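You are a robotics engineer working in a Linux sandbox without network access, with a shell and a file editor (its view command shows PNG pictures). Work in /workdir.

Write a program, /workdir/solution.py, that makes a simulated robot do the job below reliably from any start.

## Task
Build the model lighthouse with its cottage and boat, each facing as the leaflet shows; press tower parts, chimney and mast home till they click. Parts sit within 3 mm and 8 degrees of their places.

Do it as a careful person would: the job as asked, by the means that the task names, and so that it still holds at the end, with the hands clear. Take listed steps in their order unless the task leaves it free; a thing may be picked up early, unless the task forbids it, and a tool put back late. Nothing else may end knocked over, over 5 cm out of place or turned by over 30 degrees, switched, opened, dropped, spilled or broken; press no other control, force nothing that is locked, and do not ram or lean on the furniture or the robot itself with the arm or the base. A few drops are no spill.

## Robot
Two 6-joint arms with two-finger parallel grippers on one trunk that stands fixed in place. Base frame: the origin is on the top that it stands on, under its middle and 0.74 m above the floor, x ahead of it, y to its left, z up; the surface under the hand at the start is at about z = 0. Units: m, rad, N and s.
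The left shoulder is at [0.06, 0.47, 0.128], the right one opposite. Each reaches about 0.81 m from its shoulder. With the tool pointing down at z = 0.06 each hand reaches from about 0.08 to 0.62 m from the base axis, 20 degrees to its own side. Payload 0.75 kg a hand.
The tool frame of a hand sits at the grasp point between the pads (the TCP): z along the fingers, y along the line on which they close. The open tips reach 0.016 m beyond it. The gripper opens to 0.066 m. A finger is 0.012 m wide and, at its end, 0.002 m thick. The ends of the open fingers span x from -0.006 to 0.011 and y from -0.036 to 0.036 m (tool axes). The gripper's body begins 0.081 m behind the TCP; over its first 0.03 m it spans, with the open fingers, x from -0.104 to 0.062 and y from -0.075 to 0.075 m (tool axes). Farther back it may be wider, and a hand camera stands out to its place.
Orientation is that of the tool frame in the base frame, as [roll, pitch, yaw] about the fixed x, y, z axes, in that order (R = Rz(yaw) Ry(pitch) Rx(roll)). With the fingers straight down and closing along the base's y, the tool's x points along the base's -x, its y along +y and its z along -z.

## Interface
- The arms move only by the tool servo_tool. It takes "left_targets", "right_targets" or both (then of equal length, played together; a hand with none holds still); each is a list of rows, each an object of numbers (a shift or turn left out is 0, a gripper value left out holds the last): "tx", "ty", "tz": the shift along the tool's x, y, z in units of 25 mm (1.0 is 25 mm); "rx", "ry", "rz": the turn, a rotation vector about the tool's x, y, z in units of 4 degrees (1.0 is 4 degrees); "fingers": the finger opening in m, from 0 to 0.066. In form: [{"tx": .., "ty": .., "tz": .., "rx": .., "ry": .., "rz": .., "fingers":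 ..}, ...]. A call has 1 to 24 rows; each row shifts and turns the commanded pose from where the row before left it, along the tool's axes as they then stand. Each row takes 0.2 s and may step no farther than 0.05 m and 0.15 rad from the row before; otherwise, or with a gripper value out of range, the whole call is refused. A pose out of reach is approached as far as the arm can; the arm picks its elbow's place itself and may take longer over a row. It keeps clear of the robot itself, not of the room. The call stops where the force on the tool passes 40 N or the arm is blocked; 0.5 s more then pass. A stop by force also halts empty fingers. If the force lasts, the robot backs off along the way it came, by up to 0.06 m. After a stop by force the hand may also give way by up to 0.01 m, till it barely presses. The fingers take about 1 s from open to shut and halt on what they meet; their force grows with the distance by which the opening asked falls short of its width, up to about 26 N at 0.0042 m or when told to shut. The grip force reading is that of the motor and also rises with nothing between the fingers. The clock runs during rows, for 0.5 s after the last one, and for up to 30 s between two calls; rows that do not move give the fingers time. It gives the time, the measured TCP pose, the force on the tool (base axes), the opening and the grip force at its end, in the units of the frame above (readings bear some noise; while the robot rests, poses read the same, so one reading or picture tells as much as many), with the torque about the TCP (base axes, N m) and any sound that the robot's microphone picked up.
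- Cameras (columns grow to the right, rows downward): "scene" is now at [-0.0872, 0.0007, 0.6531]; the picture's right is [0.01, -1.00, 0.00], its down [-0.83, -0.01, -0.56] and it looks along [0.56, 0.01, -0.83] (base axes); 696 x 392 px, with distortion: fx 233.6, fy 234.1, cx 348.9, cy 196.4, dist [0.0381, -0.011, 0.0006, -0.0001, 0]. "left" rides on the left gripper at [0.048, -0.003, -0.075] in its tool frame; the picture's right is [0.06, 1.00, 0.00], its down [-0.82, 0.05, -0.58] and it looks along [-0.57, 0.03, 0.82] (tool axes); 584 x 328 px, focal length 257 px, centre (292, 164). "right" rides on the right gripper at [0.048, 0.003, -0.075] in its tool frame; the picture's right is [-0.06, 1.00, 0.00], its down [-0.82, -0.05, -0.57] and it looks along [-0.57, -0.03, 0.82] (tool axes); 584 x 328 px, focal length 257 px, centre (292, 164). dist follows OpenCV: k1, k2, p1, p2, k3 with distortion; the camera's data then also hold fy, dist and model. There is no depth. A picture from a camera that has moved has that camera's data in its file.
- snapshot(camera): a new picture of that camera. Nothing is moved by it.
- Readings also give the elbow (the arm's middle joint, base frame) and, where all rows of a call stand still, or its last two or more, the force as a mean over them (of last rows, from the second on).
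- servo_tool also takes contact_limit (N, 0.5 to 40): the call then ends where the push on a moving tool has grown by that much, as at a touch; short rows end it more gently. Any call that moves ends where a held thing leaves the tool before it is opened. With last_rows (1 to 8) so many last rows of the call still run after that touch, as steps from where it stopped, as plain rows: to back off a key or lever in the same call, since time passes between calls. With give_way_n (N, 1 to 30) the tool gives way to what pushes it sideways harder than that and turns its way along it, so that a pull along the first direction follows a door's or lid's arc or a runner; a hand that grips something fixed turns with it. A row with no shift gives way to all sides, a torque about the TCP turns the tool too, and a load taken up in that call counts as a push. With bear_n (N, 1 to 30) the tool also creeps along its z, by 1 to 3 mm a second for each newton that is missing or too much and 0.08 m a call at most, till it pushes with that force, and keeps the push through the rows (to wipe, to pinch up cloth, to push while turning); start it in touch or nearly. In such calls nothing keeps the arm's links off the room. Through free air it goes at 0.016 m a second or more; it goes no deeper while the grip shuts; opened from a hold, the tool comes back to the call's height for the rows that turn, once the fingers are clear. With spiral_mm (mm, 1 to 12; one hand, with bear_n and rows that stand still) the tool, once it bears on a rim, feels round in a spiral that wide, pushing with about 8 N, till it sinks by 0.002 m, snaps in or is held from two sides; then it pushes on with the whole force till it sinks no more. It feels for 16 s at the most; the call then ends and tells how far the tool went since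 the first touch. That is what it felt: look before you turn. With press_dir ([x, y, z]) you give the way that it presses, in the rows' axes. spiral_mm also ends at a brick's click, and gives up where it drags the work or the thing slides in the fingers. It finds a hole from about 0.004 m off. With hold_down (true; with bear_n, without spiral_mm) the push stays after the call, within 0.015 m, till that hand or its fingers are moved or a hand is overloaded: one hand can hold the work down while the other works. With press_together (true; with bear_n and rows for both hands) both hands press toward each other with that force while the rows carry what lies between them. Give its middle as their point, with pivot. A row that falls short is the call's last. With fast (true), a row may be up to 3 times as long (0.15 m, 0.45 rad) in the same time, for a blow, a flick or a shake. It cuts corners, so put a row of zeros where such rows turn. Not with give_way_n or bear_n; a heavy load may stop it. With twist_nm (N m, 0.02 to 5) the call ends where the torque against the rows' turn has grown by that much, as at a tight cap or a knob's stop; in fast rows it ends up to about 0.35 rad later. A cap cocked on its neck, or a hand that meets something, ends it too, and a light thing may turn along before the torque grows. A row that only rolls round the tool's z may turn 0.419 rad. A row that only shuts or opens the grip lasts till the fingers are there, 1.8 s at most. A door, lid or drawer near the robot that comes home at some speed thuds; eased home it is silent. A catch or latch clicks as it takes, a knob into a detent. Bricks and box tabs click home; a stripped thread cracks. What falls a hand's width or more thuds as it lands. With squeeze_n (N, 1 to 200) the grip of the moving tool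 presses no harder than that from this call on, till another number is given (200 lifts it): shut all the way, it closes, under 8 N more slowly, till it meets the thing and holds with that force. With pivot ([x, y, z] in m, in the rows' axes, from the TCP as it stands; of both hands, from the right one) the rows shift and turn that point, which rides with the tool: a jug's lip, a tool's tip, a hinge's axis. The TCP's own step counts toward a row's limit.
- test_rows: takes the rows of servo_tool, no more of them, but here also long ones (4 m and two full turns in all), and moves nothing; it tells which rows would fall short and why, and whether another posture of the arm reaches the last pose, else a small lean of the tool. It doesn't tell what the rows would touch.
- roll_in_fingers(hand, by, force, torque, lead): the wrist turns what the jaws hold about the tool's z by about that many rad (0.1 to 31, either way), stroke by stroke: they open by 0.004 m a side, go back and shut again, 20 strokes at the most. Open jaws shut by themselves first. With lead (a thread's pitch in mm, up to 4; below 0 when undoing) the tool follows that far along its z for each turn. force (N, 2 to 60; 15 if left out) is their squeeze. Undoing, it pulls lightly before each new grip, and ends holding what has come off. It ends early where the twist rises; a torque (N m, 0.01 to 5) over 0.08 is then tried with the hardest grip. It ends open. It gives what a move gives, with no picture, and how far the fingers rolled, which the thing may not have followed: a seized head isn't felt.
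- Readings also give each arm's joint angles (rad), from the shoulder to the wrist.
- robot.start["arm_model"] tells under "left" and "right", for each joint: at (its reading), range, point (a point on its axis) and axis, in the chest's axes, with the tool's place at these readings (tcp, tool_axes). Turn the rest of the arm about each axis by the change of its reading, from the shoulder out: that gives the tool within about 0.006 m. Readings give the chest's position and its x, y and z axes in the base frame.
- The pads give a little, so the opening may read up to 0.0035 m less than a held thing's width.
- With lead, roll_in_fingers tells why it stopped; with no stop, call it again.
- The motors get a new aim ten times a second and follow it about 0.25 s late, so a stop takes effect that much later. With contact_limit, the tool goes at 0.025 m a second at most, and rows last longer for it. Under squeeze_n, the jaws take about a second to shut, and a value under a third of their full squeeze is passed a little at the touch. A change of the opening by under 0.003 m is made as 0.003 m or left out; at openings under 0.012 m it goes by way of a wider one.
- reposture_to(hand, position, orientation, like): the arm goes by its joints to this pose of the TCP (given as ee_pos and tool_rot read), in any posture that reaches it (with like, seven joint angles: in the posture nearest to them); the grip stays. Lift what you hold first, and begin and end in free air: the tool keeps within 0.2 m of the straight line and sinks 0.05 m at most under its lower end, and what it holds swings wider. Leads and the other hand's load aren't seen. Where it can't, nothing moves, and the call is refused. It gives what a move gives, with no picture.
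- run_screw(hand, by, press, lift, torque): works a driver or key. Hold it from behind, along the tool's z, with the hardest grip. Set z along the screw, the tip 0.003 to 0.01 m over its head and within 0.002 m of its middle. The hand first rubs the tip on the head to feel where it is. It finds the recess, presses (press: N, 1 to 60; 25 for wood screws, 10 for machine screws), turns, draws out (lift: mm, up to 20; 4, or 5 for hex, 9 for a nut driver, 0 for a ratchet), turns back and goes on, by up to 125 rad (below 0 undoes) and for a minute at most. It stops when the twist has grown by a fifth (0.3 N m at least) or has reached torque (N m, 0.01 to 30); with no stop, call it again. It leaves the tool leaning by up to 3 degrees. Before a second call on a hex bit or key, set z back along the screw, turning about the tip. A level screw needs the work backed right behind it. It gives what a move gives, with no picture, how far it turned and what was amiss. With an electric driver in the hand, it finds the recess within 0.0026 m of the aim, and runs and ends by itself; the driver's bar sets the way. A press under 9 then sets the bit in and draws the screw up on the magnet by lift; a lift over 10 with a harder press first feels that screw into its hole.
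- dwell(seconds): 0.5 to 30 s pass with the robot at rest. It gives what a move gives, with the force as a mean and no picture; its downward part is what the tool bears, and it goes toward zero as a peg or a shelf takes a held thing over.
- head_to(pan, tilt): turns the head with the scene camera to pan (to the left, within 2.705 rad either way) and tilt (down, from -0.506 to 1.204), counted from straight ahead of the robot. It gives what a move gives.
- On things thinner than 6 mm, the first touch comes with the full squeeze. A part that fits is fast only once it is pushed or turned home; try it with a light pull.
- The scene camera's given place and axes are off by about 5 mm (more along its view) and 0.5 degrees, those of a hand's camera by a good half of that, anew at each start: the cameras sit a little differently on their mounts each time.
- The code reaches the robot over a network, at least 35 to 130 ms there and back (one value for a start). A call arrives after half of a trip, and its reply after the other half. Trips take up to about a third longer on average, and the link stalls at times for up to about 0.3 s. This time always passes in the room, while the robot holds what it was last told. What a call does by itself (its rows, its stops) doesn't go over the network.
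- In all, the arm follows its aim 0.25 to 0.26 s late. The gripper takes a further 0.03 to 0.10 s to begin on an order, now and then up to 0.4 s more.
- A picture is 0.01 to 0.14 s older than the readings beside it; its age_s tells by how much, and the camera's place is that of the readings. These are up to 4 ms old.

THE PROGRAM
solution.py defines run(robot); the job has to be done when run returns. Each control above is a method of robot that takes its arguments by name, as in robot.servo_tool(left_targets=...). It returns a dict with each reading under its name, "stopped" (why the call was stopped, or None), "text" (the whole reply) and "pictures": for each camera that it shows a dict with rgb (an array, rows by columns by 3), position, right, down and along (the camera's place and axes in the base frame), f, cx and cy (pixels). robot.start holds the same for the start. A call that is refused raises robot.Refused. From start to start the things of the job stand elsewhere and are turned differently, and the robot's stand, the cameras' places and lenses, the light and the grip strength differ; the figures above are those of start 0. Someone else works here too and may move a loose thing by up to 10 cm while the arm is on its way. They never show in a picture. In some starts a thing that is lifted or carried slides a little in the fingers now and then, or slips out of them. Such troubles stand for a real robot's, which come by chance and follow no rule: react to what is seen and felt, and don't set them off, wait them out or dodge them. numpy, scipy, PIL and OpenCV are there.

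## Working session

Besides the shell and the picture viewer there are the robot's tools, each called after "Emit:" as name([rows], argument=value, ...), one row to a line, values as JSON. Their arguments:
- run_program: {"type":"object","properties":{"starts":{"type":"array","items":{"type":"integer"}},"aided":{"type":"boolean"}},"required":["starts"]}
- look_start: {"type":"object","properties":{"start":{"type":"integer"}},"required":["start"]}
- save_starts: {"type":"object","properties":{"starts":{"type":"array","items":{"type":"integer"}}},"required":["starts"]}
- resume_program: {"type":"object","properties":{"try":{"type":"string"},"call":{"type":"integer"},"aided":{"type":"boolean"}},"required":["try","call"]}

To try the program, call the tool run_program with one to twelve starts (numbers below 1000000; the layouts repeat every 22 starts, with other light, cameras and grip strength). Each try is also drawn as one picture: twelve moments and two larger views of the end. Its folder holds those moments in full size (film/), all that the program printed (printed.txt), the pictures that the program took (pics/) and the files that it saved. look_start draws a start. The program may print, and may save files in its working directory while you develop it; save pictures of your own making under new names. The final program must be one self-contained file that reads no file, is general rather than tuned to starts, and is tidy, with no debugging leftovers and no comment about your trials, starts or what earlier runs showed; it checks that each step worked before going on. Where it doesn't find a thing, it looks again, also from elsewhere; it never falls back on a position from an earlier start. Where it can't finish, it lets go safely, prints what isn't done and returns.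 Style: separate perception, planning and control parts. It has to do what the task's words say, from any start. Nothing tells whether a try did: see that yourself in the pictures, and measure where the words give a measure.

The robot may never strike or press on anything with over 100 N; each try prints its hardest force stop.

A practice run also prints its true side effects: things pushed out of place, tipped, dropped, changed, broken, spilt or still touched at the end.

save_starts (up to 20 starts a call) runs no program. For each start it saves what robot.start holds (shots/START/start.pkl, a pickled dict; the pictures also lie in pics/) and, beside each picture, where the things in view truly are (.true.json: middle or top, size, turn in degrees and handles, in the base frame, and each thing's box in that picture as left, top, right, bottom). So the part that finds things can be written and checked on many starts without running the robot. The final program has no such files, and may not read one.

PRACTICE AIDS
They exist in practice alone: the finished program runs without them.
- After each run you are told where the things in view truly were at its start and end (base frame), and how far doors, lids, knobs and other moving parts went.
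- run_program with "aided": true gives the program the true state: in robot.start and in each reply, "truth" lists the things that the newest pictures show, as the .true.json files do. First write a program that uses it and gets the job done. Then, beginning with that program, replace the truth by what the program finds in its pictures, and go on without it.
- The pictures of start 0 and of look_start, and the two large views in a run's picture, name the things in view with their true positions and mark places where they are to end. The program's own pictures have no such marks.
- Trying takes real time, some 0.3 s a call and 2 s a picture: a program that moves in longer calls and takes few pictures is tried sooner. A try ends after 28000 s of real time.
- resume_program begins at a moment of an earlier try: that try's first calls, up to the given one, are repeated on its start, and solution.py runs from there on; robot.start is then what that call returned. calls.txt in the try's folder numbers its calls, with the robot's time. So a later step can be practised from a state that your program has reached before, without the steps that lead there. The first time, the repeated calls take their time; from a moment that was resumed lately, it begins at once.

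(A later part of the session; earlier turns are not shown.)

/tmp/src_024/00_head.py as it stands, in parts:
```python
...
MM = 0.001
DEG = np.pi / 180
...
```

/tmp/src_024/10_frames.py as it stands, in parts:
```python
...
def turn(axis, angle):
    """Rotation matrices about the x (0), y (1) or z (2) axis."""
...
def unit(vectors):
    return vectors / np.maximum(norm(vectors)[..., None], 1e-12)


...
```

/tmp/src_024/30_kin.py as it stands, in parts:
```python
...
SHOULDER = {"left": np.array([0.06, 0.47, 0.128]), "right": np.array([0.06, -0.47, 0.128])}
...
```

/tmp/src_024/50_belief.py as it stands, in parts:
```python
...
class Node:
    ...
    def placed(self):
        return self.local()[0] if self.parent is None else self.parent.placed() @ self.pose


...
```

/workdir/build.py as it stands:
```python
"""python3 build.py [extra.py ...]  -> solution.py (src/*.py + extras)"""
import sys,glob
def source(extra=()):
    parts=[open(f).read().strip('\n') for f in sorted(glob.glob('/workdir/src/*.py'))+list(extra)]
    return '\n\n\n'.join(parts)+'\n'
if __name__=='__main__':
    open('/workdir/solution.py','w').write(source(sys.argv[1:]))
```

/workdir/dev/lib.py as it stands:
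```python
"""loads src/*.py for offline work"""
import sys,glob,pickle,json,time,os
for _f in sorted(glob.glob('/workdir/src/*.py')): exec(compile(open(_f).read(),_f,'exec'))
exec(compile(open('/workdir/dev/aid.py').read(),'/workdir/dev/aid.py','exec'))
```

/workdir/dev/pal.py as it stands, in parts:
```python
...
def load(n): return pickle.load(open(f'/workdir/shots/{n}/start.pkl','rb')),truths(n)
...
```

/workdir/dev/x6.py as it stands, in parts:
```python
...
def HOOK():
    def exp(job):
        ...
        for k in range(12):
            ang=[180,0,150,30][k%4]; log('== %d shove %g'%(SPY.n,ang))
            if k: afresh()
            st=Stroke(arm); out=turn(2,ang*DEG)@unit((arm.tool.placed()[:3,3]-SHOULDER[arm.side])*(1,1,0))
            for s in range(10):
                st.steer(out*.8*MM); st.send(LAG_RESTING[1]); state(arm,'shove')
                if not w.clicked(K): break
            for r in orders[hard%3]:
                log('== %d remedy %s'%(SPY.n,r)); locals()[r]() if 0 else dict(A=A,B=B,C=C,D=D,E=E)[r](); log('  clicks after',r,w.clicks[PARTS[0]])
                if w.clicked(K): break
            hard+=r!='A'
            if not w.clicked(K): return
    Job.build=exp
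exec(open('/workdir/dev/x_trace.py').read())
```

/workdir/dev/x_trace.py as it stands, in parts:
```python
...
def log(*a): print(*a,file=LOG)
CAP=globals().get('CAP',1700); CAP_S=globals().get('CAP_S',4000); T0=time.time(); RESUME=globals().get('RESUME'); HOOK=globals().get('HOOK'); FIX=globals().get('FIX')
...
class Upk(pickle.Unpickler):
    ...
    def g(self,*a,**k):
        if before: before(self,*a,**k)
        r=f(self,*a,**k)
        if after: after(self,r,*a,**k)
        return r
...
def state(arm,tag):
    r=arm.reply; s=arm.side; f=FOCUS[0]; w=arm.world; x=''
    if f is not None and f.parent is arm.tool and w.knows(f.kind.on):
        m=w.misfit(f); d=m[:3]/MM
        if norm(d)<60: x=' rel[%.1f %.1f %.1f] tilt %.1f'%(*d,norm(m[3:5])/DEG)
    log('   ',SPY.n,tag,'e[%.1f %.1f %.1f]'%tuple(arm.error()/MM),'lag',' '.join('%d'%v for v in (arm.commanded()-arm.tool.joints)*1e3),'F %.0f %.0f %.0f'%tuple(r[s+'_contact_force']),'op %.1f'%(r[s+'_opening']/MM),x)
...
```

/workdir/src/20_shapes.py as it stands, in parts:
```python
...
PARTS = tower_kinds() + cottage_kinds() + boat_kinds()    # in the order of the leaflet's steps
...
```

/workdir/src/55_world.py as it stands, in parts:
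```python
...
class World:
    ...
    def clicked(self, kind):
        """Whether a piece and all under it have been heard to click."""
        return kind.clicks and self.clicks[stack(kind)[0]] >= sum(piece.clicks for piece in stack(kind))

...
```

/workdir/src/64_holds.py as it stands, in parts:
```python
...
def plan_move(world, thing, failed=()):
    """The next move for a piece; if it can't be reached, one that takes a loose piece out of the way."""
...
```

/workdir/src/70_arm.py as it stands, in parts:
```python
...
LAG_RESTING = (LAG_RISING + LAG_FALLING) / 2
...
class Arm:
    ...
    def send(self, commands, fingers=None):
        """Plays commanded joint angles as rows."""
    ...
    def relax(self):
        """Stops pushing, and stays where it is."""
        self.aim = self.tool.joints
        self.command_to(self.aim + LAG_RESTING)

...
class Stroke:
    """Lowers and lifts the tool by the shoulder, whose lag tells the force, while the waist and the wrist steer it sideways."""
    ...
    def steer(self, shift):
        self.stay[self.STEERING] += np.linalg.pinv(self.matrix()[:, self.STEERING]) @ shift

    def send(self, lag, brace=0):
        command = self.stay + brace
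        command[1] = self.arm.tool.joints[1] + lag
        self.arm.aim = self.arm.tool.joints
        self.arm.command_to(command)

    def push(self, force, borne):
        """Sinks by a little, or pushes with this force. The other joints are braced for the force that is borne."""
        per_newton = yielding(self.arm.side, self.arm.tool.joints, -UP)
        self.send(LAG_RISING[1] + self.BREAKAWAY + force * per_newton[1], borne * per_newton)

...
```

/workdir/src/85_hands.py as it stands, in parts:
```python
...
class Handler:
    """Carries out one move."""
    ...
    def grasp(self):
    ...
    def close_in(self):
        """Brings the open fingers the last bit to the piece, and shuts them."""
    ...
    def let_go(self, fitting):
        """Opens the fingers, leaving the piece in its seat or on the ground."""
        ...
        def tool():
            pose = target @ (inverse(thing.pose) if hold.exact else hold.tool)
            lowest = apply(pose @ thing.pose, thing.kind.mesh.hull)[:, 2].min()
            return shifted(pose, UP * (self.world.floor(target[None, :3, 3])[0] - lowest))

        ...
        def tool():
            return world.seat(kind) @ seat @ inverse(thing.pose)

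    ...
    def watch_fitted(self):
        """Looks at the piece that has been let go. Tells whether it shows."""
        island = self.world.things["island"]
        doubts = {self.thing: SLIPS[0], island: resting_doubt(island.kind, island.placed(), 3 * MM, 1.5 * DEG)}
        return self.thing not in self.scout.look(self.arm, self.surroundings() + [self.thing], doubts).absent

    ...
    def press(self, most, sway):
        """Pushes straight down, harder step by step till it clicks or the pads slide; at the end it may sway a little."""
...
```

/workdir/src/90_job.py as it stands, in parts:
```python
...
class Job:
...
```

```bash
cd /workdir && u() { awk '{k=$0; sub(/^[^|]*\|/,"",k); if(k!=p) print; p=k}'; }; for a in "023_start0 446 462" "023_start0 526 540" "023_start0 638 648" "023_start1 436 450" "023_start2 433 446" "024_start1 358 368" "024_start2 448 456" "024_start2 498 526"; do echo "-- $a"; python3 dev/t33.py $a | u; done; grep -n "Kind(" src/20_shapes.py | cut -c1-200
```

```text
-- 023_start0 446 462
446 creep   [0.5 0.3 11.0] L -8 -4 9 0 | f wrr wwr nrr nwr+10/1 
447 lower   [0.1 0.3 9.3] L -9 0 6 -5 | f wrr wwr nrr nwr+8/1 
448 lower   [0.0 0.3 7.7] L -10 5 6 -11 | f wrr wwr nrr nwr+5/5 
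449 lower   [0.2 0.0 4.6] L -13 9 6 -15 | f wrr wwr nrr nwr+1/6 
450 lower   [0.9 1.7 2.9] L -28 14 0 -11 | f wrr/1 wwr/1 nrr/1 nwr/6 pop
451 lower   [0.6 0.8 2.8] L -20 5 -2 0 | f wrr+1/1 wwr+1/1 nrr+1/1 nwr+2/1 
452 lower   [-0.0 0.5 2.6] L -3 7 -1 -1 | f wrr+1 wwr+1 nrr+1 nwr+2/2 
454 cmd     [-2.0 0.4 1.3] L 8 9 0 9 | f wrr/1 wwr+1/1 nrr+1/1 nwr+1/1 snap
455 cmd     [-2.4 0.6 1.9] L -20 -1 1 -5 | f wrr+1/1 wwr+1/1 nrr+1/1 nwr+1/1 
456 grip    L -20 4 0 -10 | f wrr+1 wwr+2 nrr+2 nwr+2 
-- 023_start0 526 540
526 cmd     [-3.4 -2.5 1.8] L -1 -9 1 18 | f wrr+1/1 wwr+1/1 nrr+1/1 nwr+1/1 g+2/1 
527 cmd     [-5.0 -4.0 1.4] L 2 0 0 10 | f wrr/2 wwr/2 nrr/2 nwr/2 g+1/2 
529 cmd     [-6.3 -5.3 1.2] L 14 5 1 18 | f wrr/3 wwr/3 nrr/3 nwr/3 g+1/3 
530 cmd     [-7.5 -6.4 0.3] L 17 13 2 13 | f wrr/3 wwr/3 nrr/3 nwr/3 g/4 pop
531 cmd     [-8.4 -6.8 -0.3] L 20 20 0 12 | f wrr/3 wwr/3 nrr/3 nwr/3 g/4 snap
532 cmd     [-8.0 -7.8 -0.2] L -21 0 5 -7 | f wrr/3 wwr/3 nrr/3 nwr/3 g+1/4 
533 grip    L -21 -1 2 -6 | f wrr+1 wwr+1 nrr+2 nwr+2 g+3 
-- 023_start0 638 648
638 cmd     [-4.5 -3.0 2.3] L 1 -10 0 8 | f wrr+1/1 wwr+1/1 nrr+1/1 nwr+1/1 g+2/1 b+4/4 
639 cmd     [-5.2 -3.1 2.3] L 4 -2 2 8 | f wrr/1 wwr+1/2 nrr/2 nwr+1/2 g+2/1 b+2/4 
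640 cmd     [-5.8 -3.0 2.0] L 7 3 2 11 | f wrr/2 wwr/2 nrr/2 nwr/2 g+1/2 b+2/4 
641 cmd     [-6.8 -2.7 0.8] L 10 9 1 13 | f wrr/2 wwr/2 nrr/2 nwr/2 g+1/2 b+2/2 
643 cmd     [-7.6 -4.1 0.8] L 17 24 5 14 | f wrr/2 wwr/2 nrr/2 nwr/2 g/2 b+2/2 
644 cmd     [-8.0 -4.8 -0.5] L 22 25 4 19 | f wrr/2 wwr/2 nrr/2 nwr/2 g/2 b+2/2 snap
645 cmd     [-8.5 -5.6 0.4] L -16 -7 1 -2 | f wrr+1/3 wwr+1/3 nrr+1/3 nwr+1/3 g/3 b+2/3 
646 grip    L -16 -7 1 -2 | f wrr+1 wwr+1 nrr+1 nwr+2 g+2 b+2 
647 creep   L -1 -30 1 13 | f wrr+1 wwr+1 nrr+2 nwr+2 g+2 b+2 
-- 023_start1 436 450
436 lower   [-0.5 -0.1 8.7] L -8 -3 0 -5 | f wrr wwr nrr+8/1 
438 lower   [-0.4 -0.1 8.7] L -6 9 3 -20 | f wrr wwr nrr+7/1 
439 cmd     [-0.1 0.1 8.2] L -19 -8 0 4 | f wrr wwr nrr+6/2 
440 creep   [-1.7 -1.0 14.9] L -8 -16 3 2 | f wrr wwr nrr+13/3 pop
441 creep   [-2.0 0.2 21.5] L -9 -18 0 0 | f wrr wwr snap
442 snap | f wrr wwr 
447 creep   [1.7 -0.9 14.1] L -40 7 0 -9 | f wrr wwr nrr+13 
448 creep   [1.5 -1.3 12.9] L -40 6 1 -9 | f wrr wwr nrr+12 
-- 023_start2 433 446
433 lower   [0.5 0.5 4.3] L -2 0 -6 -1 | f wrr wwr nrr/11 
434 cmd     [-0.3 -0.9 1.6] L 2 1 -1 7 | f wrr wwr nrr+1/2 
436 cmd     [-0.6 -1.5 0.5] L 11 5 6 23 | f wrr wwr/1 nrr/1 snap, pop
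437 cmd     [-1.0 -1.3 0.6] L -19 -4 -2 -2 | f wrr wwr nrr 
-- 024_start1 358 368
358 lower3  [-0.8 -1.1 9.7] L -6 -13 2 -1 | f wrr wwr nrr nwr+1 g+8/2 
359 lower0  [-0.6 -0.6 8.0] L -5 -12 3 -1 | f wrr wwr nrr nwr g+7/2 
360 lower0  [-0.1 0.1 5.5] L -8 -9 2 -2 | f wrr wwr nrr nwr g+4/2 
361 press3  [0.8 0.9 2.5] L -2 -5 1 3 | f wrr/1 wwr/1 nrr/1 nwr/1 g+1/3 pop
362 press3  [0.9 0.5 2.0] L 2 -6 3 7 | f wrr wwr/1 nrr/1 nwr/1 g/2 pop
363 press6  [-0.2 0.8 0.6] L 4 0 2 8 | f wrr/1 wwr/1 nrr/1 nwr/1 g/1 snap, snap
364 press9  [-0.8 0.3 0.5] L 12 4 3 11 | f wrr wwr nrr nwr/1 g/1 
365 press12 [-1.0 -0.1 0.4] L 17 7 0 15 | f wrr wwr nrr nwr g 
-- 024_start2 448 456
448 lower0  [0.3 0.6 6.2] L -2 -10 0 6 | f wrr wwr nrr nwr g+5/2 
449 press3  [0.4 0.2 1.6] L -6 -3 1 -6 | f wrr wwr nrr nwr g+1/2 
451 press6  [0.6 0.4 0.6] L 7 0 1 3 | f wrr wwr nrr nwr g/2 pop
452 press9  [0.3 -0.1 -0.1] L 11 3 2 8 | f wrr wwr nrr nwr g snap, snap
453 cmd     [-0.1 -0.3 0.1] L -17 -8 0 0 | f wrr wwr nrr nwr g 
455 grip    L -19 -4 -2 0 | f wrr wwr nrr nwr g+1 
-- 024_start2 498 526
498 lower0  [1.7 0.4 -0.2] L -1 -17 1 6 | f wrr wwr nrr nwr g b+2/3 
499 press3  [1.6 0.4 -1.6] L -1 -3 1 -4 | f wrr wwr nrr nwr g b/3 
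500 press6  [1.6 0.6 -1.6] L 0 11 1 -7 | f wrr wwr nrr nwr g b/4 
501 press9  [2.1 0.8 -1.7] L 13 10 0 4 | f wrr wwr nrr nwr/1 g/1 b/3 pop
502 press12 [1.6 0.5 -1.9] L 19 8 1 13 | f wrr wwr nrr nwr g b/3 snap
503 press15 [1.1 0.3 -2.1] L 20 11 1 17 | f wrr wwr nrr nwr g b/2 
504 press18 [0.6 -0.3 -2.4] L 24 15 3 18 | f wrr wwr nrr nwr g b/1 
505 press21 [0.1 -0.6 -2.4] L 26 24 5 14 | f wrr wwr nrr nwr g b 
507 press27 [-0.1 -0.8 -2.8] L 37 31 1 16 | f wrr wwr nrr nwr g/1 b/1 
508 press27 [0.4 -0.5 -3.1] L 38 30 1 15 | f wrr wwr nrr nwr g b 
517 press24 [-0.4 -1.1 -3.4] L 33 34 0 20 | f wrr wwr nrr nwr g/1 b/1 
519 serv | f wrr wwr nrr nwr g b/1 pop
520 cmd     [-0.7 -0.5 -1.4] L -10 -19 0 15 | f wrr wwr nrr nwr g b+2/2 snap
521 press3  [-0.4 -0.5 -1.5] L 3 -8 0 3 | f wrr wwr nrr nwr g b+2/2 
522 press6  [-0.8 -0.8 -1.8] L 6 -4 -1 5 | f wrr wwr nrr nwr g b+2/1 
523 press9  [-1.8 -1.4 -2.5] L 9 2 0 2 | f wrr wwr nrr/1 nwr/1 g/1 b+2/1 pop
524 press12 [-1.0 -0.6 -3.1] L 17 0 0 16 | f wrr wwr nrr nwr g b/1 
525 press15 [-1.4 -1.1 -3.0] L 21 2 0 20 | f wrr wwr nrr nwr g/1 b/1 
526 press18 [-2.5 -2.5 -2.6] L 25 9 0 15 | f wrr/1 wwr/1 nrr/1 nwr/1 g/1 b+2/1 
175:    return Kind("island", Mesh(pieces), [block(240, 150, 0, SEA_TOP), block(94, 100, 0, ROCK_TOP, (-67, 16), 22),
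187:    return Kind(name, Mesh(pieces), [drum(below, 0, height / 2), drum((below + above) / 2, 0, height),
205:        Kind("gallery", Mesh(gallery), [drum(17, 0, 22), drum(27, 9, 21)], True, "narrow white ring", (0, 0, 34), 10, True,
207:        Kind("beacon", Mesh(beacon), [drum(3, 0, 8), drum(7.5, 7.5, 26)], True, "gallery", (0, 0, 14.5), 7.5, False,
209:        Kind("glass", Mesh(glass), [drum(15.6, 0, 38)], True, "gallery", (0, 0, 14), 8, True, ((0, 31, (0, 0, 25), 12),),
211:        Kind("dome", Mesh(dome), [drum(11, 0, 26), drum(19, 6.4, 18), drum(4, 0, 40)], True, "glass", (0, 0, 31.6), 6.4, True,
223:        Kind("cottage", Mesh(walls), [block(52, 34, 0, 27.5), block(32, 16, 0, 35)], False, "island", (*COTTAGE_AT, ROCK_TOP),
225:        Kind("roof", Mesh(roof), [block(56, 40, 0, 10), block(56, 20, 0, 20), block(14, 14, 0, 28.6, (17, 0)),
229:        Kind("chimney", Mesh(chimney), [drum(6.3, 0, 16)], True, "roof", (17, 0, 28.6), 9.4, True, ((0, 12.6, (0, 0, 9), 4.5),),
244:        Kind("boat", Mesh(boat), [block(56, 28, 0, 17.5, (-8, 0), 5), block(30, 14, 0, 17.5, (21, 0), 7),
248:        Kind("wheelhouse", Mesh(wheelhouse), [block(19, 19, 0, 20)], False, "boat", (-19, 0, 17.5), 7.3, False,
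250:        Kind("mast", Mesh(mast), [drum(6, 0, 16), drum(3, 0, 64)], True, "boat", (13, 0, 17.5), 9.5, True,
263:    return [Kind("tray", Mesh(tray, soft=True), [block(262, 312, 0, TRAY_FLOOR), *rims]),
264:            Kind("leaflet", Mesh(leaflet), [block(420, 4, 0, 305, pose=slope), block(256, 110, 0, 150, (0, 30))]),
265:            Kind("holder", Mesh([lathe([(0, 0), (9.6, 0), (9.6, 11), (0, 11)], "wood", count=24)]), [drum(9.6, 0, 11)], True),
266:            Kind("peg", Mesh([round_peg(2.6, 0, 8, count=12)]), [drum(2.6, 0, 8)], True)]
```

```bash
cd /workdir && u() { awk '{k=$0; sub(/^[^|]*\|/,"",k); if(k!=p) print; p=k}'; }; python3 dev/t33.py 024_start2 519 680 | u | cut -c1-110 | head -70; grep '!!' runs/024_start2/log.txt | tail -8; python3 - <<'E'
import pickle
s,L=pickle.load(open('/workdir/runs/024_start2/log.pkl','rb'))
L=[l for l in L if l[2] is not None]
print([(i+1,l[0],l[2].get('heard'),(l[2].get('stopped') or '')[:200],l[2].get('time')) for i,l in enumerate(L) if 517<i+1<525])
E
```

```text
519 serv | f wrr wwr nrr nwr g b/1 pop
520 cmd     [-0.7 -0.5 -1.4] L -10 -19 0 15 | f wrr wwr nrr nwr g b+2/2 snap
521 press3  [-0.4 -0.5 -1.5] L 3 -8 0 3 | f wrr wwr nrr nwr g b+2/2 
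522 press6  [-0.8 -0.8 -1.8] L 6 -4 -1 5 | f wrr wwr nrr nwr g b+2/1 
523 press9  [-1.8 -1.4 -2.5] L 9 2 0 2 | f wrr wwr nrr/1 nwr/1 g/1 b+2/1 pop
524 press12 [-1.0 -0.6 -3.1] L 17 0 0 16 | f wrr wwr nrr nwr g b/1 
525 press15 [-1.4 -1.1 -3.0] L 21 2 0 20 | f wrr wwr nrr nwr g/1 b/1 
526 press18 [-2.5 -2.5 -2.6] L 25 9 0 15 | f wrr/1 wwr/1 nrr/1 nwr/1 g/1 b+2/1 
528 press18 [-1.7 -1.9 -3.0] L 21 11 0 2 | f wrr wwr/1 nrr/1 nwr/1 g/1 b/1 
529 press21 [-0.3 -0.8 -3.1] L 25 19 0 8 | f wrr wwr nrr nwr g b/1 
533 press33 [-0.8 -1.4 -3.4] L 47 37 2 21 | f wrr wwr nrr nwr g/1 b/1 
534 cmd     [-2.4 -1.9 -1.3] L -13 -8 1 -3 | f wrr/1 wwr/1 nrr/1 nwr/1 g/1 b+2/1 
535 cmd     [-1.9 -1.9 0.8] L -20 1 0 -3 | f wrr/1 wwr/1 nrr/1 nwr/1 g/1 b+4/1 
536 grip    L -20 1 0 -3 | f wrr wwr nrr nwr g b 
566 press18 [-1.8 -2.2 -1.0] L 25 14 2 21 | f wrr/1 wwr/1 nrr/1 nwr/1 g/1 b+2/1 
568 press18 [-0.5 -1.0 -1.3] L 21 15 2 12 | f wrr wwr nrr nwr g b 
571 press27 [-0.9 -0.9 -1.7] L 38 27 1 30 | f wrr wwr nrr nwr g/1 b/1 
572 press30 [-1.5 -1.5 -2.1] L 42 31 -4 31 | f wrr wwr nrr/1 nwr/1 g/1 b/1 
575 press30 [-1.0 -1.5 -2.3] L 42 27 -2 23 | f wrr wwr nrr nwr/1 g/1 b/1 
577 cmd     [-1.5 -1.7 -1.5] L -17 -6 0 0 | f wrr wwr nrr nwr/1 g/1 b+2/1 
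578 press3  [-1.3 -1.5 -1.7] L 1 -4 -2 0 | f wrr wwr nrr nwr g b+2/1 
579 press6  [-0.8 -1.3 -1.8] L 5 1 -2 6 | f wrr wwr nrr nwr g b/1 
581 press12 [-1.7 -2.1 -2.0] L 15 12 -1 12 | f wrr/1 wwr/1 nrr/1 nwr/1 g/1 b+2/1 
583 press18 [-1.6 -1.9 -2.1] L 26 21 -4 26 | f wrr/1 wwr/1 nrr/1 nwr/1 g/1 b/1 
585 press24 [-3.0 -3.7 -2.2] L 34 30 -4 29 | f wrr/1 wwr/1 nrr/1 nwr/1 g/2 b+2/2 
586 press24 [-3.7 -4.6 -2.1] L 34 30 -3 17 | f wrr/2 wwr/2 nrr/2 nwr/2 g/2 b+2/2 
588 press24 [-3.1 -4.0 -2.2] L 34 28 -2 3 | f wrr/1 wwr/1 nrr/1 nwr/1 g/2 b+2/2 
589 press24 [-1.9 -2.4 -2.3] L 33 25 0 9 | f wrr/1 wwr/1 nrr/1 nwr/1 g/1 b/3 
590 press27 [-1.6 -1.9 -2.5] L 38 26 3 22 | f wrr wwr nrr nwr/1 g/1 b/3 
591 press30 [-1.7 -2.1 -2.6] L 42 30 1 29 | f wrr wwr nrr/1 nwr/1 g/1 b/2 
593 cmd     [-2.0 -2.6 -1.5] L -18 -3 -1 -3 | f wrr/1 wwr/1 nrr/1 nwr/1 g/1 b+2/2 
595 press6  [-1.6 -2.3 -1.9] L 6 -2 -4 9 | f wrr wwr nrr nwr/1 g/1 b/2 
596 press9  [-1.7 -2.4 -2.0] L 10 3 -4 13 | f wrr wwr nrr/1 nwr/1 g/1 b/2 
597 press12 [-2.4 -2.9 -1.9] L 15 9 -5 14 | f wrr/1 wwr/1 nrr/1 nwr/1 g/1 b+2/2 
600 press21 [-3.2 -4.2 -2.1] L 30 20 -7 26 | f wrr/1 wwr/1 nrr/1 nwr/1 g/2 b+2/2 
601 press21 [-3.4 -4.3 -2.1] L 28 21 -7 18 | f wrr/1 wwr/1 nrr/1 nwr/2 g/2 b+2/2 
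602 press21 [-3.8 -4.8 -2.0] L 29 23 -6 8 | f wrr/2 wwr/2 nrr/2 nwr/2 g/2 b+2/2 
604 press21 [-2.2 -3.2 -2.4] L 29 18 -5 8 | f wrr/1 wwr/1 nrr/1 nwr/1 g/1 b/2 
609 cmd     [-3.9 -4.5 -0.7] L -17 0 0 -11 | f wrr+1/2 wwr+1/2 nrr+1/2 nwr+1/2 g/2 b+2/2 
610 cmd     [-4.2 -4.6 -0.6] L -20 -3 0 -3 | f wrr+1/2 wwr+1/2 nrr+1/2 nwr+1/2 g+1/2 b+2/2 
611 grip    L -19 -3 -1 -5 | f wrr/3 wwr/3 nrr+1/3 nwr+1/3 g+1/3 b+2/2 
612 creep   L -16 -13 -4 -2 | f wrr+1 wwr+1 nrr+1 nwr+2 g+2 b+2 
613 creep   L -3 -25 -8 7 | f wrr+1 wwr+1 nrr+1 nwr+1 g+2 b+2 
614 creep   L -4 -14 -2 -4 | f wrr+1 wwr+1 nrr+1 nwr+2 g+2 b+2 
644 cmd     L -19 -5 1 0 | f wrr+1 wwr+1 nrr+1 nwr+1 g+1 b+2 
645 grip    L -19 -6 -2 -1 | f wrr+1 wwr+1 nrr+1 nwr+2 g+2 b+2 
669 press3  [1.9 1.9 -1.1] L 0 -3 0 0 | f wrr+1 wwr+1 nrr+1 nwr+1 g+1 b+2 
671 press9  [1.6 1.8 -2.3] L 11 0 0 16 | f wrr wwr nrr nwr g b 
673 press15 [0.5 0.6 -2.4] L 19 9 2 21 | f wrr wwr nrr nwr/1 g/1 b/1 
674 press18 [-1.0 -0.1 -2.5] L 22 20 0 11 | f wrr/1 wwr/1 nrr/1 nwr/1 g/1 b+2/1 
676 press18 [1.2 1.1 -2.7] L 25 17 1 11 | f wrr wwr nrr nwr g b 
678 press24 [0.8 0.8 -2.8] L 33 28 2 19 | f wrr wwr nrr nwr g/1 b/1 
680 press30 [-0.7 -0.2 -3.7] L 43 32 1 24 | f wrr/1 wwr/1 nrr/1 nwr/1 g/1 b/1 
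  !! 400  snap
  !! 451  pop
  !! 452  snap, snap
  !! 501  pop
  !! 502  snap
  !! 519 stopped in row 1 (right hand): the force on the tool passed its limit at 40 N (the readings are from after the stop); the commanded pose is now the me pop
  !! 520  snap
  !! 523  pop
[(518, 'servo_tool', None, '', 706.2), (519, 'servo_tool', 'pop', 'stopped in row 1 (right hand): the force on the tool passed its limit at 40 N (the readings are from after the stop); the commanded pose is now the measured one', 707.3), (520, 'servo_tool', 'snap', '', 708.5), (521, 'servo_tool', None, '', 709.9), (522, 'servo_tool', None, '', 710.8), (523, 'servo_tool', 'pop', '', 711.6), (524, 'servo_tool', None, '', 712.6)]
```

```bash
cd /workdir && python3 - <<'E'
import pickle
s,L=pickle.load(open('/workdir/runs/026_start2/log.pkl','rb'))
L=[l for l in L if l[2] is not None]
for i in (3,60,140):
    for t in L[i][2]['truth']:
        if 'wide red' in t['name'] or (i==3 and 'foot' in t['name']): print(i,t)
print(L[3][2].keys())
E
ls runs/026_start2; sed -n 180,212p src/20_shapes.py
```

```text
3 {'name': 'tower foot', 'centre': [0.485, -0.114, 0.054], 'size': [0.057, 0.057, 0.048], 'yaw': 87.0, 'tilt': 0, 'foot_top_z': [0.03, 0.078]}
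3 {'name': 'wide red tower ring', 'centre': [0.485, -0.114, 0.09], 'size': [0.053, 0.053, 0.044], 'yaw': 123.0, 'tilt': 0, 'foot_top_z': [0.068, 0.112]}
60 {'name': 'wide red tower ring', 'centre': [0.484, -0.114, 0.09], 'size': [0.053, 0.053, 0.044], 'yaw': 123.0, 'tilt': 0, 'foot_top_z': [0.068, 0.112]}
140 {'name': 'wide red tower ring', 'centre': [0.484, -0.114, 0.09], 'size': [0.053, 0.053, 0.044], 'yaw': 131.0, 'tilt': 0, 'foot_top_z': [0.068, 0.112]}
dict_keys(['stopped', 'taken', 'truth', 'pictures'])
calls.txt
film
film.png
log.pkl
log.txt
pics
printed.txt
solution.py
v0465.jpg
v0468.jpg
v0472.jpg
v0477.jpg
v0486.jpg
v0504.jpg
v0545.jpg
v0557.jpg
v0575.jpg
v0598.jpg

def ring_kind(name, material, below, above, peg, on, seat, height=34, door=False):
    pieces = [lathe([(0, 0), (below, 0), (above, height), (0, height)], material, count=40),
              round_peg(peg, height, height + 10)]
    if door:
        pieces.append(pane(-6.2, 6.2, 2, 25, -below - 0.1, y_high=-below + 1.4))
    grips = [(azimuth, below + above, (0, 0, height * 0.55), 13) for azimuth in (range(0, 360, 15) if door else [0])]
    return Kind(name, Mesh(pieces), [drum(below, 0, height / 2), drum((below + above) / 2, 0, height),
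                                     drum(peg, 0, height + 10)], not door, on, seat, 10, True, tuple(grips),
                facings=72 if door else 1)


def tower_kinds():
    gallery = [lathe([(0, 0), (15.5, 0), (17.1, 9), (27, 9), (27, 20.7), (23.8, 20.7), (23.8, 14), (0, 14)], "black", count=40),
               lathe([(12, 14), (12, 20.5), (11, 22), (4, 22), (4, 14), (0, 14)], ["wood"] * 3 + ["black"] * 2)]
    beacon = [lathe([(0, 0), (2.7, 0), (3.7, 1.5), (3.7, 7.5), (7.5, 7.5), (7.5, 21), (4.7, 26), (0, 26)], "yellow", count=24)]
    glass = [lathe([(12, 0), (15.6, 0), (15.6, 38), (12, 38), (12, 0)], "glass", count=40)]
    dome = [lathe([(0, 0), (11, 0), (11, 6.4), (18.5, 6.4), (19, 14), (18, 16), (15, 21), (10.5, 26), (2.4, 29.6),
                   (2.4, 35), (3.8, 35.5), (1.8, 40), (0, 40)], ["red"] * 9 + ["brass"] * 3)]
    return [
        ring_kind("foot", "white", 29, 26.6, 13.4, "island", (*TOWER_AT, ROCK_TOP), 38, door=True),
        ring_kind("wide red ring", "red", 26.2, 24, 12.1, "foot", (0, 0, 38)),
        ring_kind("wide white ring", "white", 24.1, 21.8, 10.3, "wide red ring", (0, 0, 34)),
        ring_kind("narrow red ring", "red", 21.1, 18.9, 9.2, "wide white ring", (0, 0, 34)),
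        ring_kind("narrow white ring", "white", 19.1, 17.2, 7.4, "narrow red ring", (0, 0, 34)),
        Kind("gallery", Mesh(gallery), [drum(17, 0, 22), drum(27, 9, 21)], True, "narrow white ring", (0, 0, 34), 10, True,
             ((0, 54, (0, 0, 15), 8),)),
        Kind("beacon", Mesh(beacon), [drum(3, 0, 8), drum(7.5, 7.5, 26)], True, "gallery", (0, 0, 14.5), 7.5, False,
             ((0, 15, (0, 0, 17.5), 4),), stand="holder"),
        Kind("glass", Mesh(glass), [drum(15.6, 0, 38)], True, "gallery", (0, 0, 14), 8, True, ((0, 31, (0, 0, 25), 12),),
             rise=27, reversible=True),
        Kind("dome", Mesh(dome), [drum(11, 0, 26), drum(19, 6.4, 18), drum(4, 0, 40)], True, "glass", (0, 0, 31.6), 6.4, True,
             ((0, 38, (0, 0, 11.5), 7),))]
```

```bash
cd /workdir && cat > dev/x7.py <<'E'
# dead joint: does lifting the tower off reset it?
RESUME=('024_start2',461); CAP=900; CAP_S=1500
def FIX(job):
    w=job.world; n=w.clicks; w.clicks=Counter({PARTS[0]:n}); w.site=PARTS[0]
def HOOK():
    def exp(job):
        w=job.world; g=w.things['gallery']; K=g.kind
        h=job.handler=Handler(job.scout,plan_move(w,g)); h.grasp(); arm=h.arm; hold=h.move.hold
        def afresh():
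            h.let_go(True); h.watch_fitted()
            try: h.close_in()
            except Trouble: h.close_in()
        def off():
            T=SPY.truth; a,b=T['wide red ring'],T['foot']
            return np.r_[np.subtract(a['centre'],b['centre'])[:2],a['centre'][2]-.090]
        def lift(mm):
            afresh(); st=Stroke(arm)
            for k in range(30):
                if off()[2]>=mm*MM: break
                st.steer(-.5*off()*(1,1,0)); st.lift(1 if k<12 else 2)
            log('  lifted',off())
            stuck=0
            for k in range(60):
                z=off()[2]
                if z<2.5*MM: break
                st.steer(-.6*off()*(1,1,0)); st.push(3*(stuck>0),0)
                stuck=stuck+1 if off()[2]>z-.5*MM else 0
                if stuck>3:
                    st.steer(np.r_[np.random.default_rng(k).normal(0,.7*MM,2),0])
                    for _ in range(4):
                        if off()[2]<12*MM: st.lift(1)
                    stuck=0
            h.press(15,False); arm.relax()
        st=Stroke(arm); out=turn(2,180*DEG)@unit((arm.tool.placed()[:3,3]-SHOULDER[arm.side])*(1,1,0))
        for s in range(10):
            st.steer(out*.8*MM); st.send(LAG_RESTING[1]); state(arm,'shove')
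            if not w.clicked(K): break
        afresh(); h.press(15,False); arm.relax()
        for mm in (7,12,25):
            if w.clicked(K): break
            log('== %d lift %d'%(SPY.n,mm)); lift(mm); log('  clicks after',mm,w.clicks[PARTS[0]])
    Job.build=exp
exec(open('/workdir/dev/x_trace.py').read())
E
python3 build.py dev/x7.py
```

```text
(no output)
```

Emit:
resume_program(try="024_start2", call=461, aided=true)

```text
start 2: the program ran to its end; ended at 797 s after 165 calls; force stops 0; side effects: lh gallery is still touched; picture: runs/027_start2/film.png
truly, at the start (base frame, m): model island middle [0.509, -0.05, 0.02], turned 85.0 degrees; model beacon middle [0.625, -0.354, 0.02], turned 88.0 degrees; model cottage middle [0.507, 0.146, 0.022], turned 139.0 degrees; cottage roof middle [0.424, 0.234, 0.023], turned -95.0 degrees; model fishing boat middle [0.593, 0.303, 0.018], turned -155.0 degrees; wheelhouse middle [0.471, 0.326, 0.014], turned -14.0 degrees; tower foot middle [0.434, -0.274, 0.028], turned 73.0 degrees; wide red tower ring middle [0.522, -0.433, 0.026], turned 88.0 degrees; wide white tower ring middle [0.624, -0.277, 0.026], turned 88.0 degrees; narrow red tower ring middle [0.521, -0.348, 0.026], turned 88.0 degrees; narrow white tower ring middle [0.622, -0.432, 0.026], turned 88.0 degrees; tower gallery middle [0.422, -0.429, 0.015], turned 88.0 degrees; lantern glass middle [0.425, -0.349, 0.023], turned 88.0 degrees; lantern dome middle [0.529, -0.268, 0.024], turned 88.0 degrees; model chimney middle [0.588, 0.12, 0.011], turned -142.0 degrees; model mast middle [0.64, 0.16, 0.036], turned 90.0 degrees
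truly, at the end (base frame, m): model island middle [0.509, -0.05, 0.02], turned 85.0 degrees; model beacon middle [0.625, -0.354, 0.02], turned 88.0 degrees; model cottage middle [0.507, 0.146, 0.022], turned 139.0 degrees; cottage roof middle [0.424, 0.234, 0.023], turned -95.0 degrees; model fishing boat middle [0.593, 0.303, 0.018], turned -155.0 degrees; wheelhouse middle [0.471, 0.326, 0.014], turned -14.0 degrees; tower foot middle [0.485, -0.114, 0.054], turned 87.0 degrees; wide red tower ring middle [0.485, -0.115, 0.09], turned 123.0 degrees; wide white tower ring middle [0.484, -0.115, 0.124], turned 114.0 degrees; narrow red tower ring middle [0.484, -0.115, 0.159], turned 123.0 degrees; narrow white tower ring middle [0.484, -0.115, 0.193], turned 131.0 degrees; tower gallery middle [0.483, -0.115, 0.216], turned -179.0 degrees; lantern glass middle [0.425, -0.349, 0.023], turned 88.0 degrees; lantern dome middle [0.529, -0.268, 0.024], turned 88.0 degrees; model mast middle [0.64, 0.16, 0.036], turned 90.0 degrees; lighthouse leaflet middle [0.233, 0.036, 0.133], turned 100.0 degrees
calls 626 real 223
```

```bash
cd /workdir && u() { awk '{k=$0; sub(/^[^|]*\|/,"",k); if(k!=p) print; p=k}'; }; grep -E "^==|!!|clicks|lifted|TROUB" runs/027_start2/log.txt; python3 dev/t33.py 027_start2 479 630 | u | cut -c1-120
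```

```text
== 461 pick gallery right exact w54 lean 30 at [ 0.487 -0.116  0.228] q [ 0.72  0.32  1.24 -0.03  1.02 -0.08]
  !! 482  pop
  !! 483  pop
  !! 484  snap
== 497 lift 7
  lifted [0.    0.    0.004]
  clicks after 7 5
== 543 lift 12
  lifted [ 0.001 -0.001  0.014]
  clicks after 12 5
== 580 lift 25
  lifted [0.    0.    0.003]
  clicks after 25 5
479 grip    L -28 -12 -1 2 | f wrr wwr nrr nwr g+1 
480 shove   [-0.1 -0.1 -0.0] L -18 -14 -4 7 | f wrr wwr nrr nwr g 
482 shove   [-0.8 -1.3 0.2] L -18 -11 -1 6 | f wrr/1 wwr/1 nrr/1 nwr/1 g/1 pop
483 cmd     [-1.0 -1.7 0.1] L -19 -5 0 -2 | f wrr wwr/1 nrr/1 nwr/1 g/1 pop
484 grip    L -18 -6 -1 0 | f wrr wwr nrr nwr g+1 snap
485 snap | f wrr wwr nrr nwr g+1 
491 grip    L -26 -8 2 0 | f wrr wwr nrr/1 nwr/1 g/1 
492 press3  [0.3 1.2 0.0] L 2 -3 0 9 | f wrr wwr nrr nwr g/1 
493 press6  [0.3 0.6 -0.0] L 6 1 -2 10 | f wrr wwr nrr nwr g 
495 press12 [0.2 0.3 -0.1] L 17 11 -3 11 | f wrr wwr nrr nwr g/1 
496 press15 [0.5 0.5 -0.2] L 19 16 -3 13 | f wrr wwr nrr nwr g 
499 grip    L -17 -9 0 0 | f wrr wwr nrr nwr g+1 
506 grip    L -13 -11 -1 4 | f wrr wwr nrr nwr g 
507 lift    [-0.3 -0.4 1.0] L -37 -7 -1 -3 | f wrr wwr nrr+1 nwr+1 g+1 
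511 lift    [0.2 -0.6 3.0] L -33 -8 5 -8 | f wrr+2 wwr+2 nrr+3 nwr+3/1 g+3/1 
513 lift    [-0.0 -0.6 3.4] L -37 -5 5 -12 | f wrr+3 wwr+3 nrr+3 nwr+3 g+3 
519 lift    [0.0 0.0 3.7] L -43 -4 5 -11 | f wrr+3 wwr+3 nrr+3 nwr+3 g+3/1 
520 lift    [-0.2 0.2 4.4] L -42 -3 1 -11 | f wrr+4 wwr+4 nrr+4/1 nwr+4/1 g+4/1 
527 lift    [-0.2 0.2 4.4] L -43 -3 1 -11 | f wrr+4 wwr+4/1 nrr+4/1 nwr+4/1 g+4/1 
533 lift    [-0.2 0.2 4.4] L -43 -3 1 -11 | f wrr+4/1 wwr+4/1 nrr+4/1 nwr+4/1 g+4/1 
537 lower0  [0.5 0.1 1.7] L -3 -9 1 -4 | f wrr+1 wwr+1 nrr+2 nwr+2 g+2 
538 press3  [0.8 0.3 1.5] L 2 -2 -1 6 | f wrr+1 wwr+1 nrr+1 nwr+1 g+2 
539 press6  [-0.1 -0.4 1.4] L 6 4 -1 0 | f wrr+1 wwr+1 nrr+1 nwr+1 g+1 
540 press9  [0.4 0.1 0.2] L 8 8 -1 3 | f wrr wwr nrr nwr g 
545 grip    L -19 -6 0 0 | f wrr wwr nrr nwr g+1 
552 grip    L -19 -8 3 -6 | f wrr wwr+1 nrr+1 nwr+1 g+1 
553 lift    [0.9 0.4 2.5] L -33 -8 -2 -2 | f wrr+2 wwr+3 nrr+3 nwr+3 g+3 
554 lift    [0.9 0.5 3.0] L -35 -9 0 0 | f wrr+3 wwr+3 nrr+3 nwr+3 g+3 
566 lift    [0.0 -0.7 5.4] L -37 -8 -2 -7 | f wrr+5 wwr+5 nrr+5 nwr+5 g+6 
567 lift    [-0.4 -0.7 7.3] L -39 -7 0 -8 | f wrr+7/1 wwr+7/1 nrr+7/1 nwr+8/1 g+8 
568 lift    [-0.7 -1.1 9.8] L -38 -7 0 -9 | f wrr+10/1 wwr+10/1 nrr+10/1 nwr+10/1 g+10/1 
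569 lift    [-0.9 -1.3 11.9] L -39 -6 0 -10 | f wrr+11/1 wwr+12/1 nrr+12/1 nwr+12/1 g+12/1 
570 lift    [-0.9 -2.0 14.1] L -38 -7 2 -11 | f wrr+13/1 
571 lower0  [-0.0 -0.4 8.7] L -12 -7 0 -7 | f wrr+8/1 wwr+9/1 nrr+9/1 nwr+9/1 g+9/1 
572 lower0  [0.1 -0.0 2.6] L -12 -8 -2 -6 | f wrr+3 wwr+3 nrr+3 nwr+3 g+3 
573 lower0  [1.0 0.8 1.2] L -7 -3 -2 -7 | f wrr+1 wwr+1 nrr+1 nwr+2 g+2 
574 press3  [1.2 0.8 1.0] L 1 0 0 3 | f wrr+1 wwr+1 nrr+1 nwr+1 g+1 
575 press6  [1.5 1.0 0.8] L 6 2 1 7 | f wrr+1/1 wwr+1/1 nrr+1/1 nwr+1/1 g+1 
576 press9  [1.1 0.6 -0.2] L 9 7 -3 6 | f wrr wwr nrr nwr g/1 
577 press12 [0.7 0.1 -0.3] L 16 11 -2 6 | f wrr wwr nrr nwr g 
582 grip    L -19 -5 0 0 | f wrr wwr nrr nwr g+1 
589 grip    L -33 -5 -4 -3 | f wrr wwr nrr nwr g 
602 lift    [-0.3 0.3 2.9] L -39 -1 -2 -8 | f wrr+3 wwr+3 nrr+3 nwr+3 g+3/1 
603 lift    [-0.1 0.3 2.9] L -42 -3 -2 -5 | f wrr+3 wwr+3 nrr+3 nwr+3 g+3 
620 lower0  [0.5 0.2 1.3] L -5 -4 -3 -4 | f wrr+1 wwr+1 nrr+1 nwr+2 g+2 
621 press3  [1.1 1.0 1.1] L 0 1 -2 5 | f wrr+1 wwr+1 nrr+1 nwr+1 g+1 
623 press9  [0.0 0.1 -0.5] L 11 8 0 6 | f wrr wwr nrr nwr g 
626 cmd     [-0.6 -0.6 -0.0] L -20 0 3 -11 | f wrr wwr/1 nrr/1 nwr g 
```

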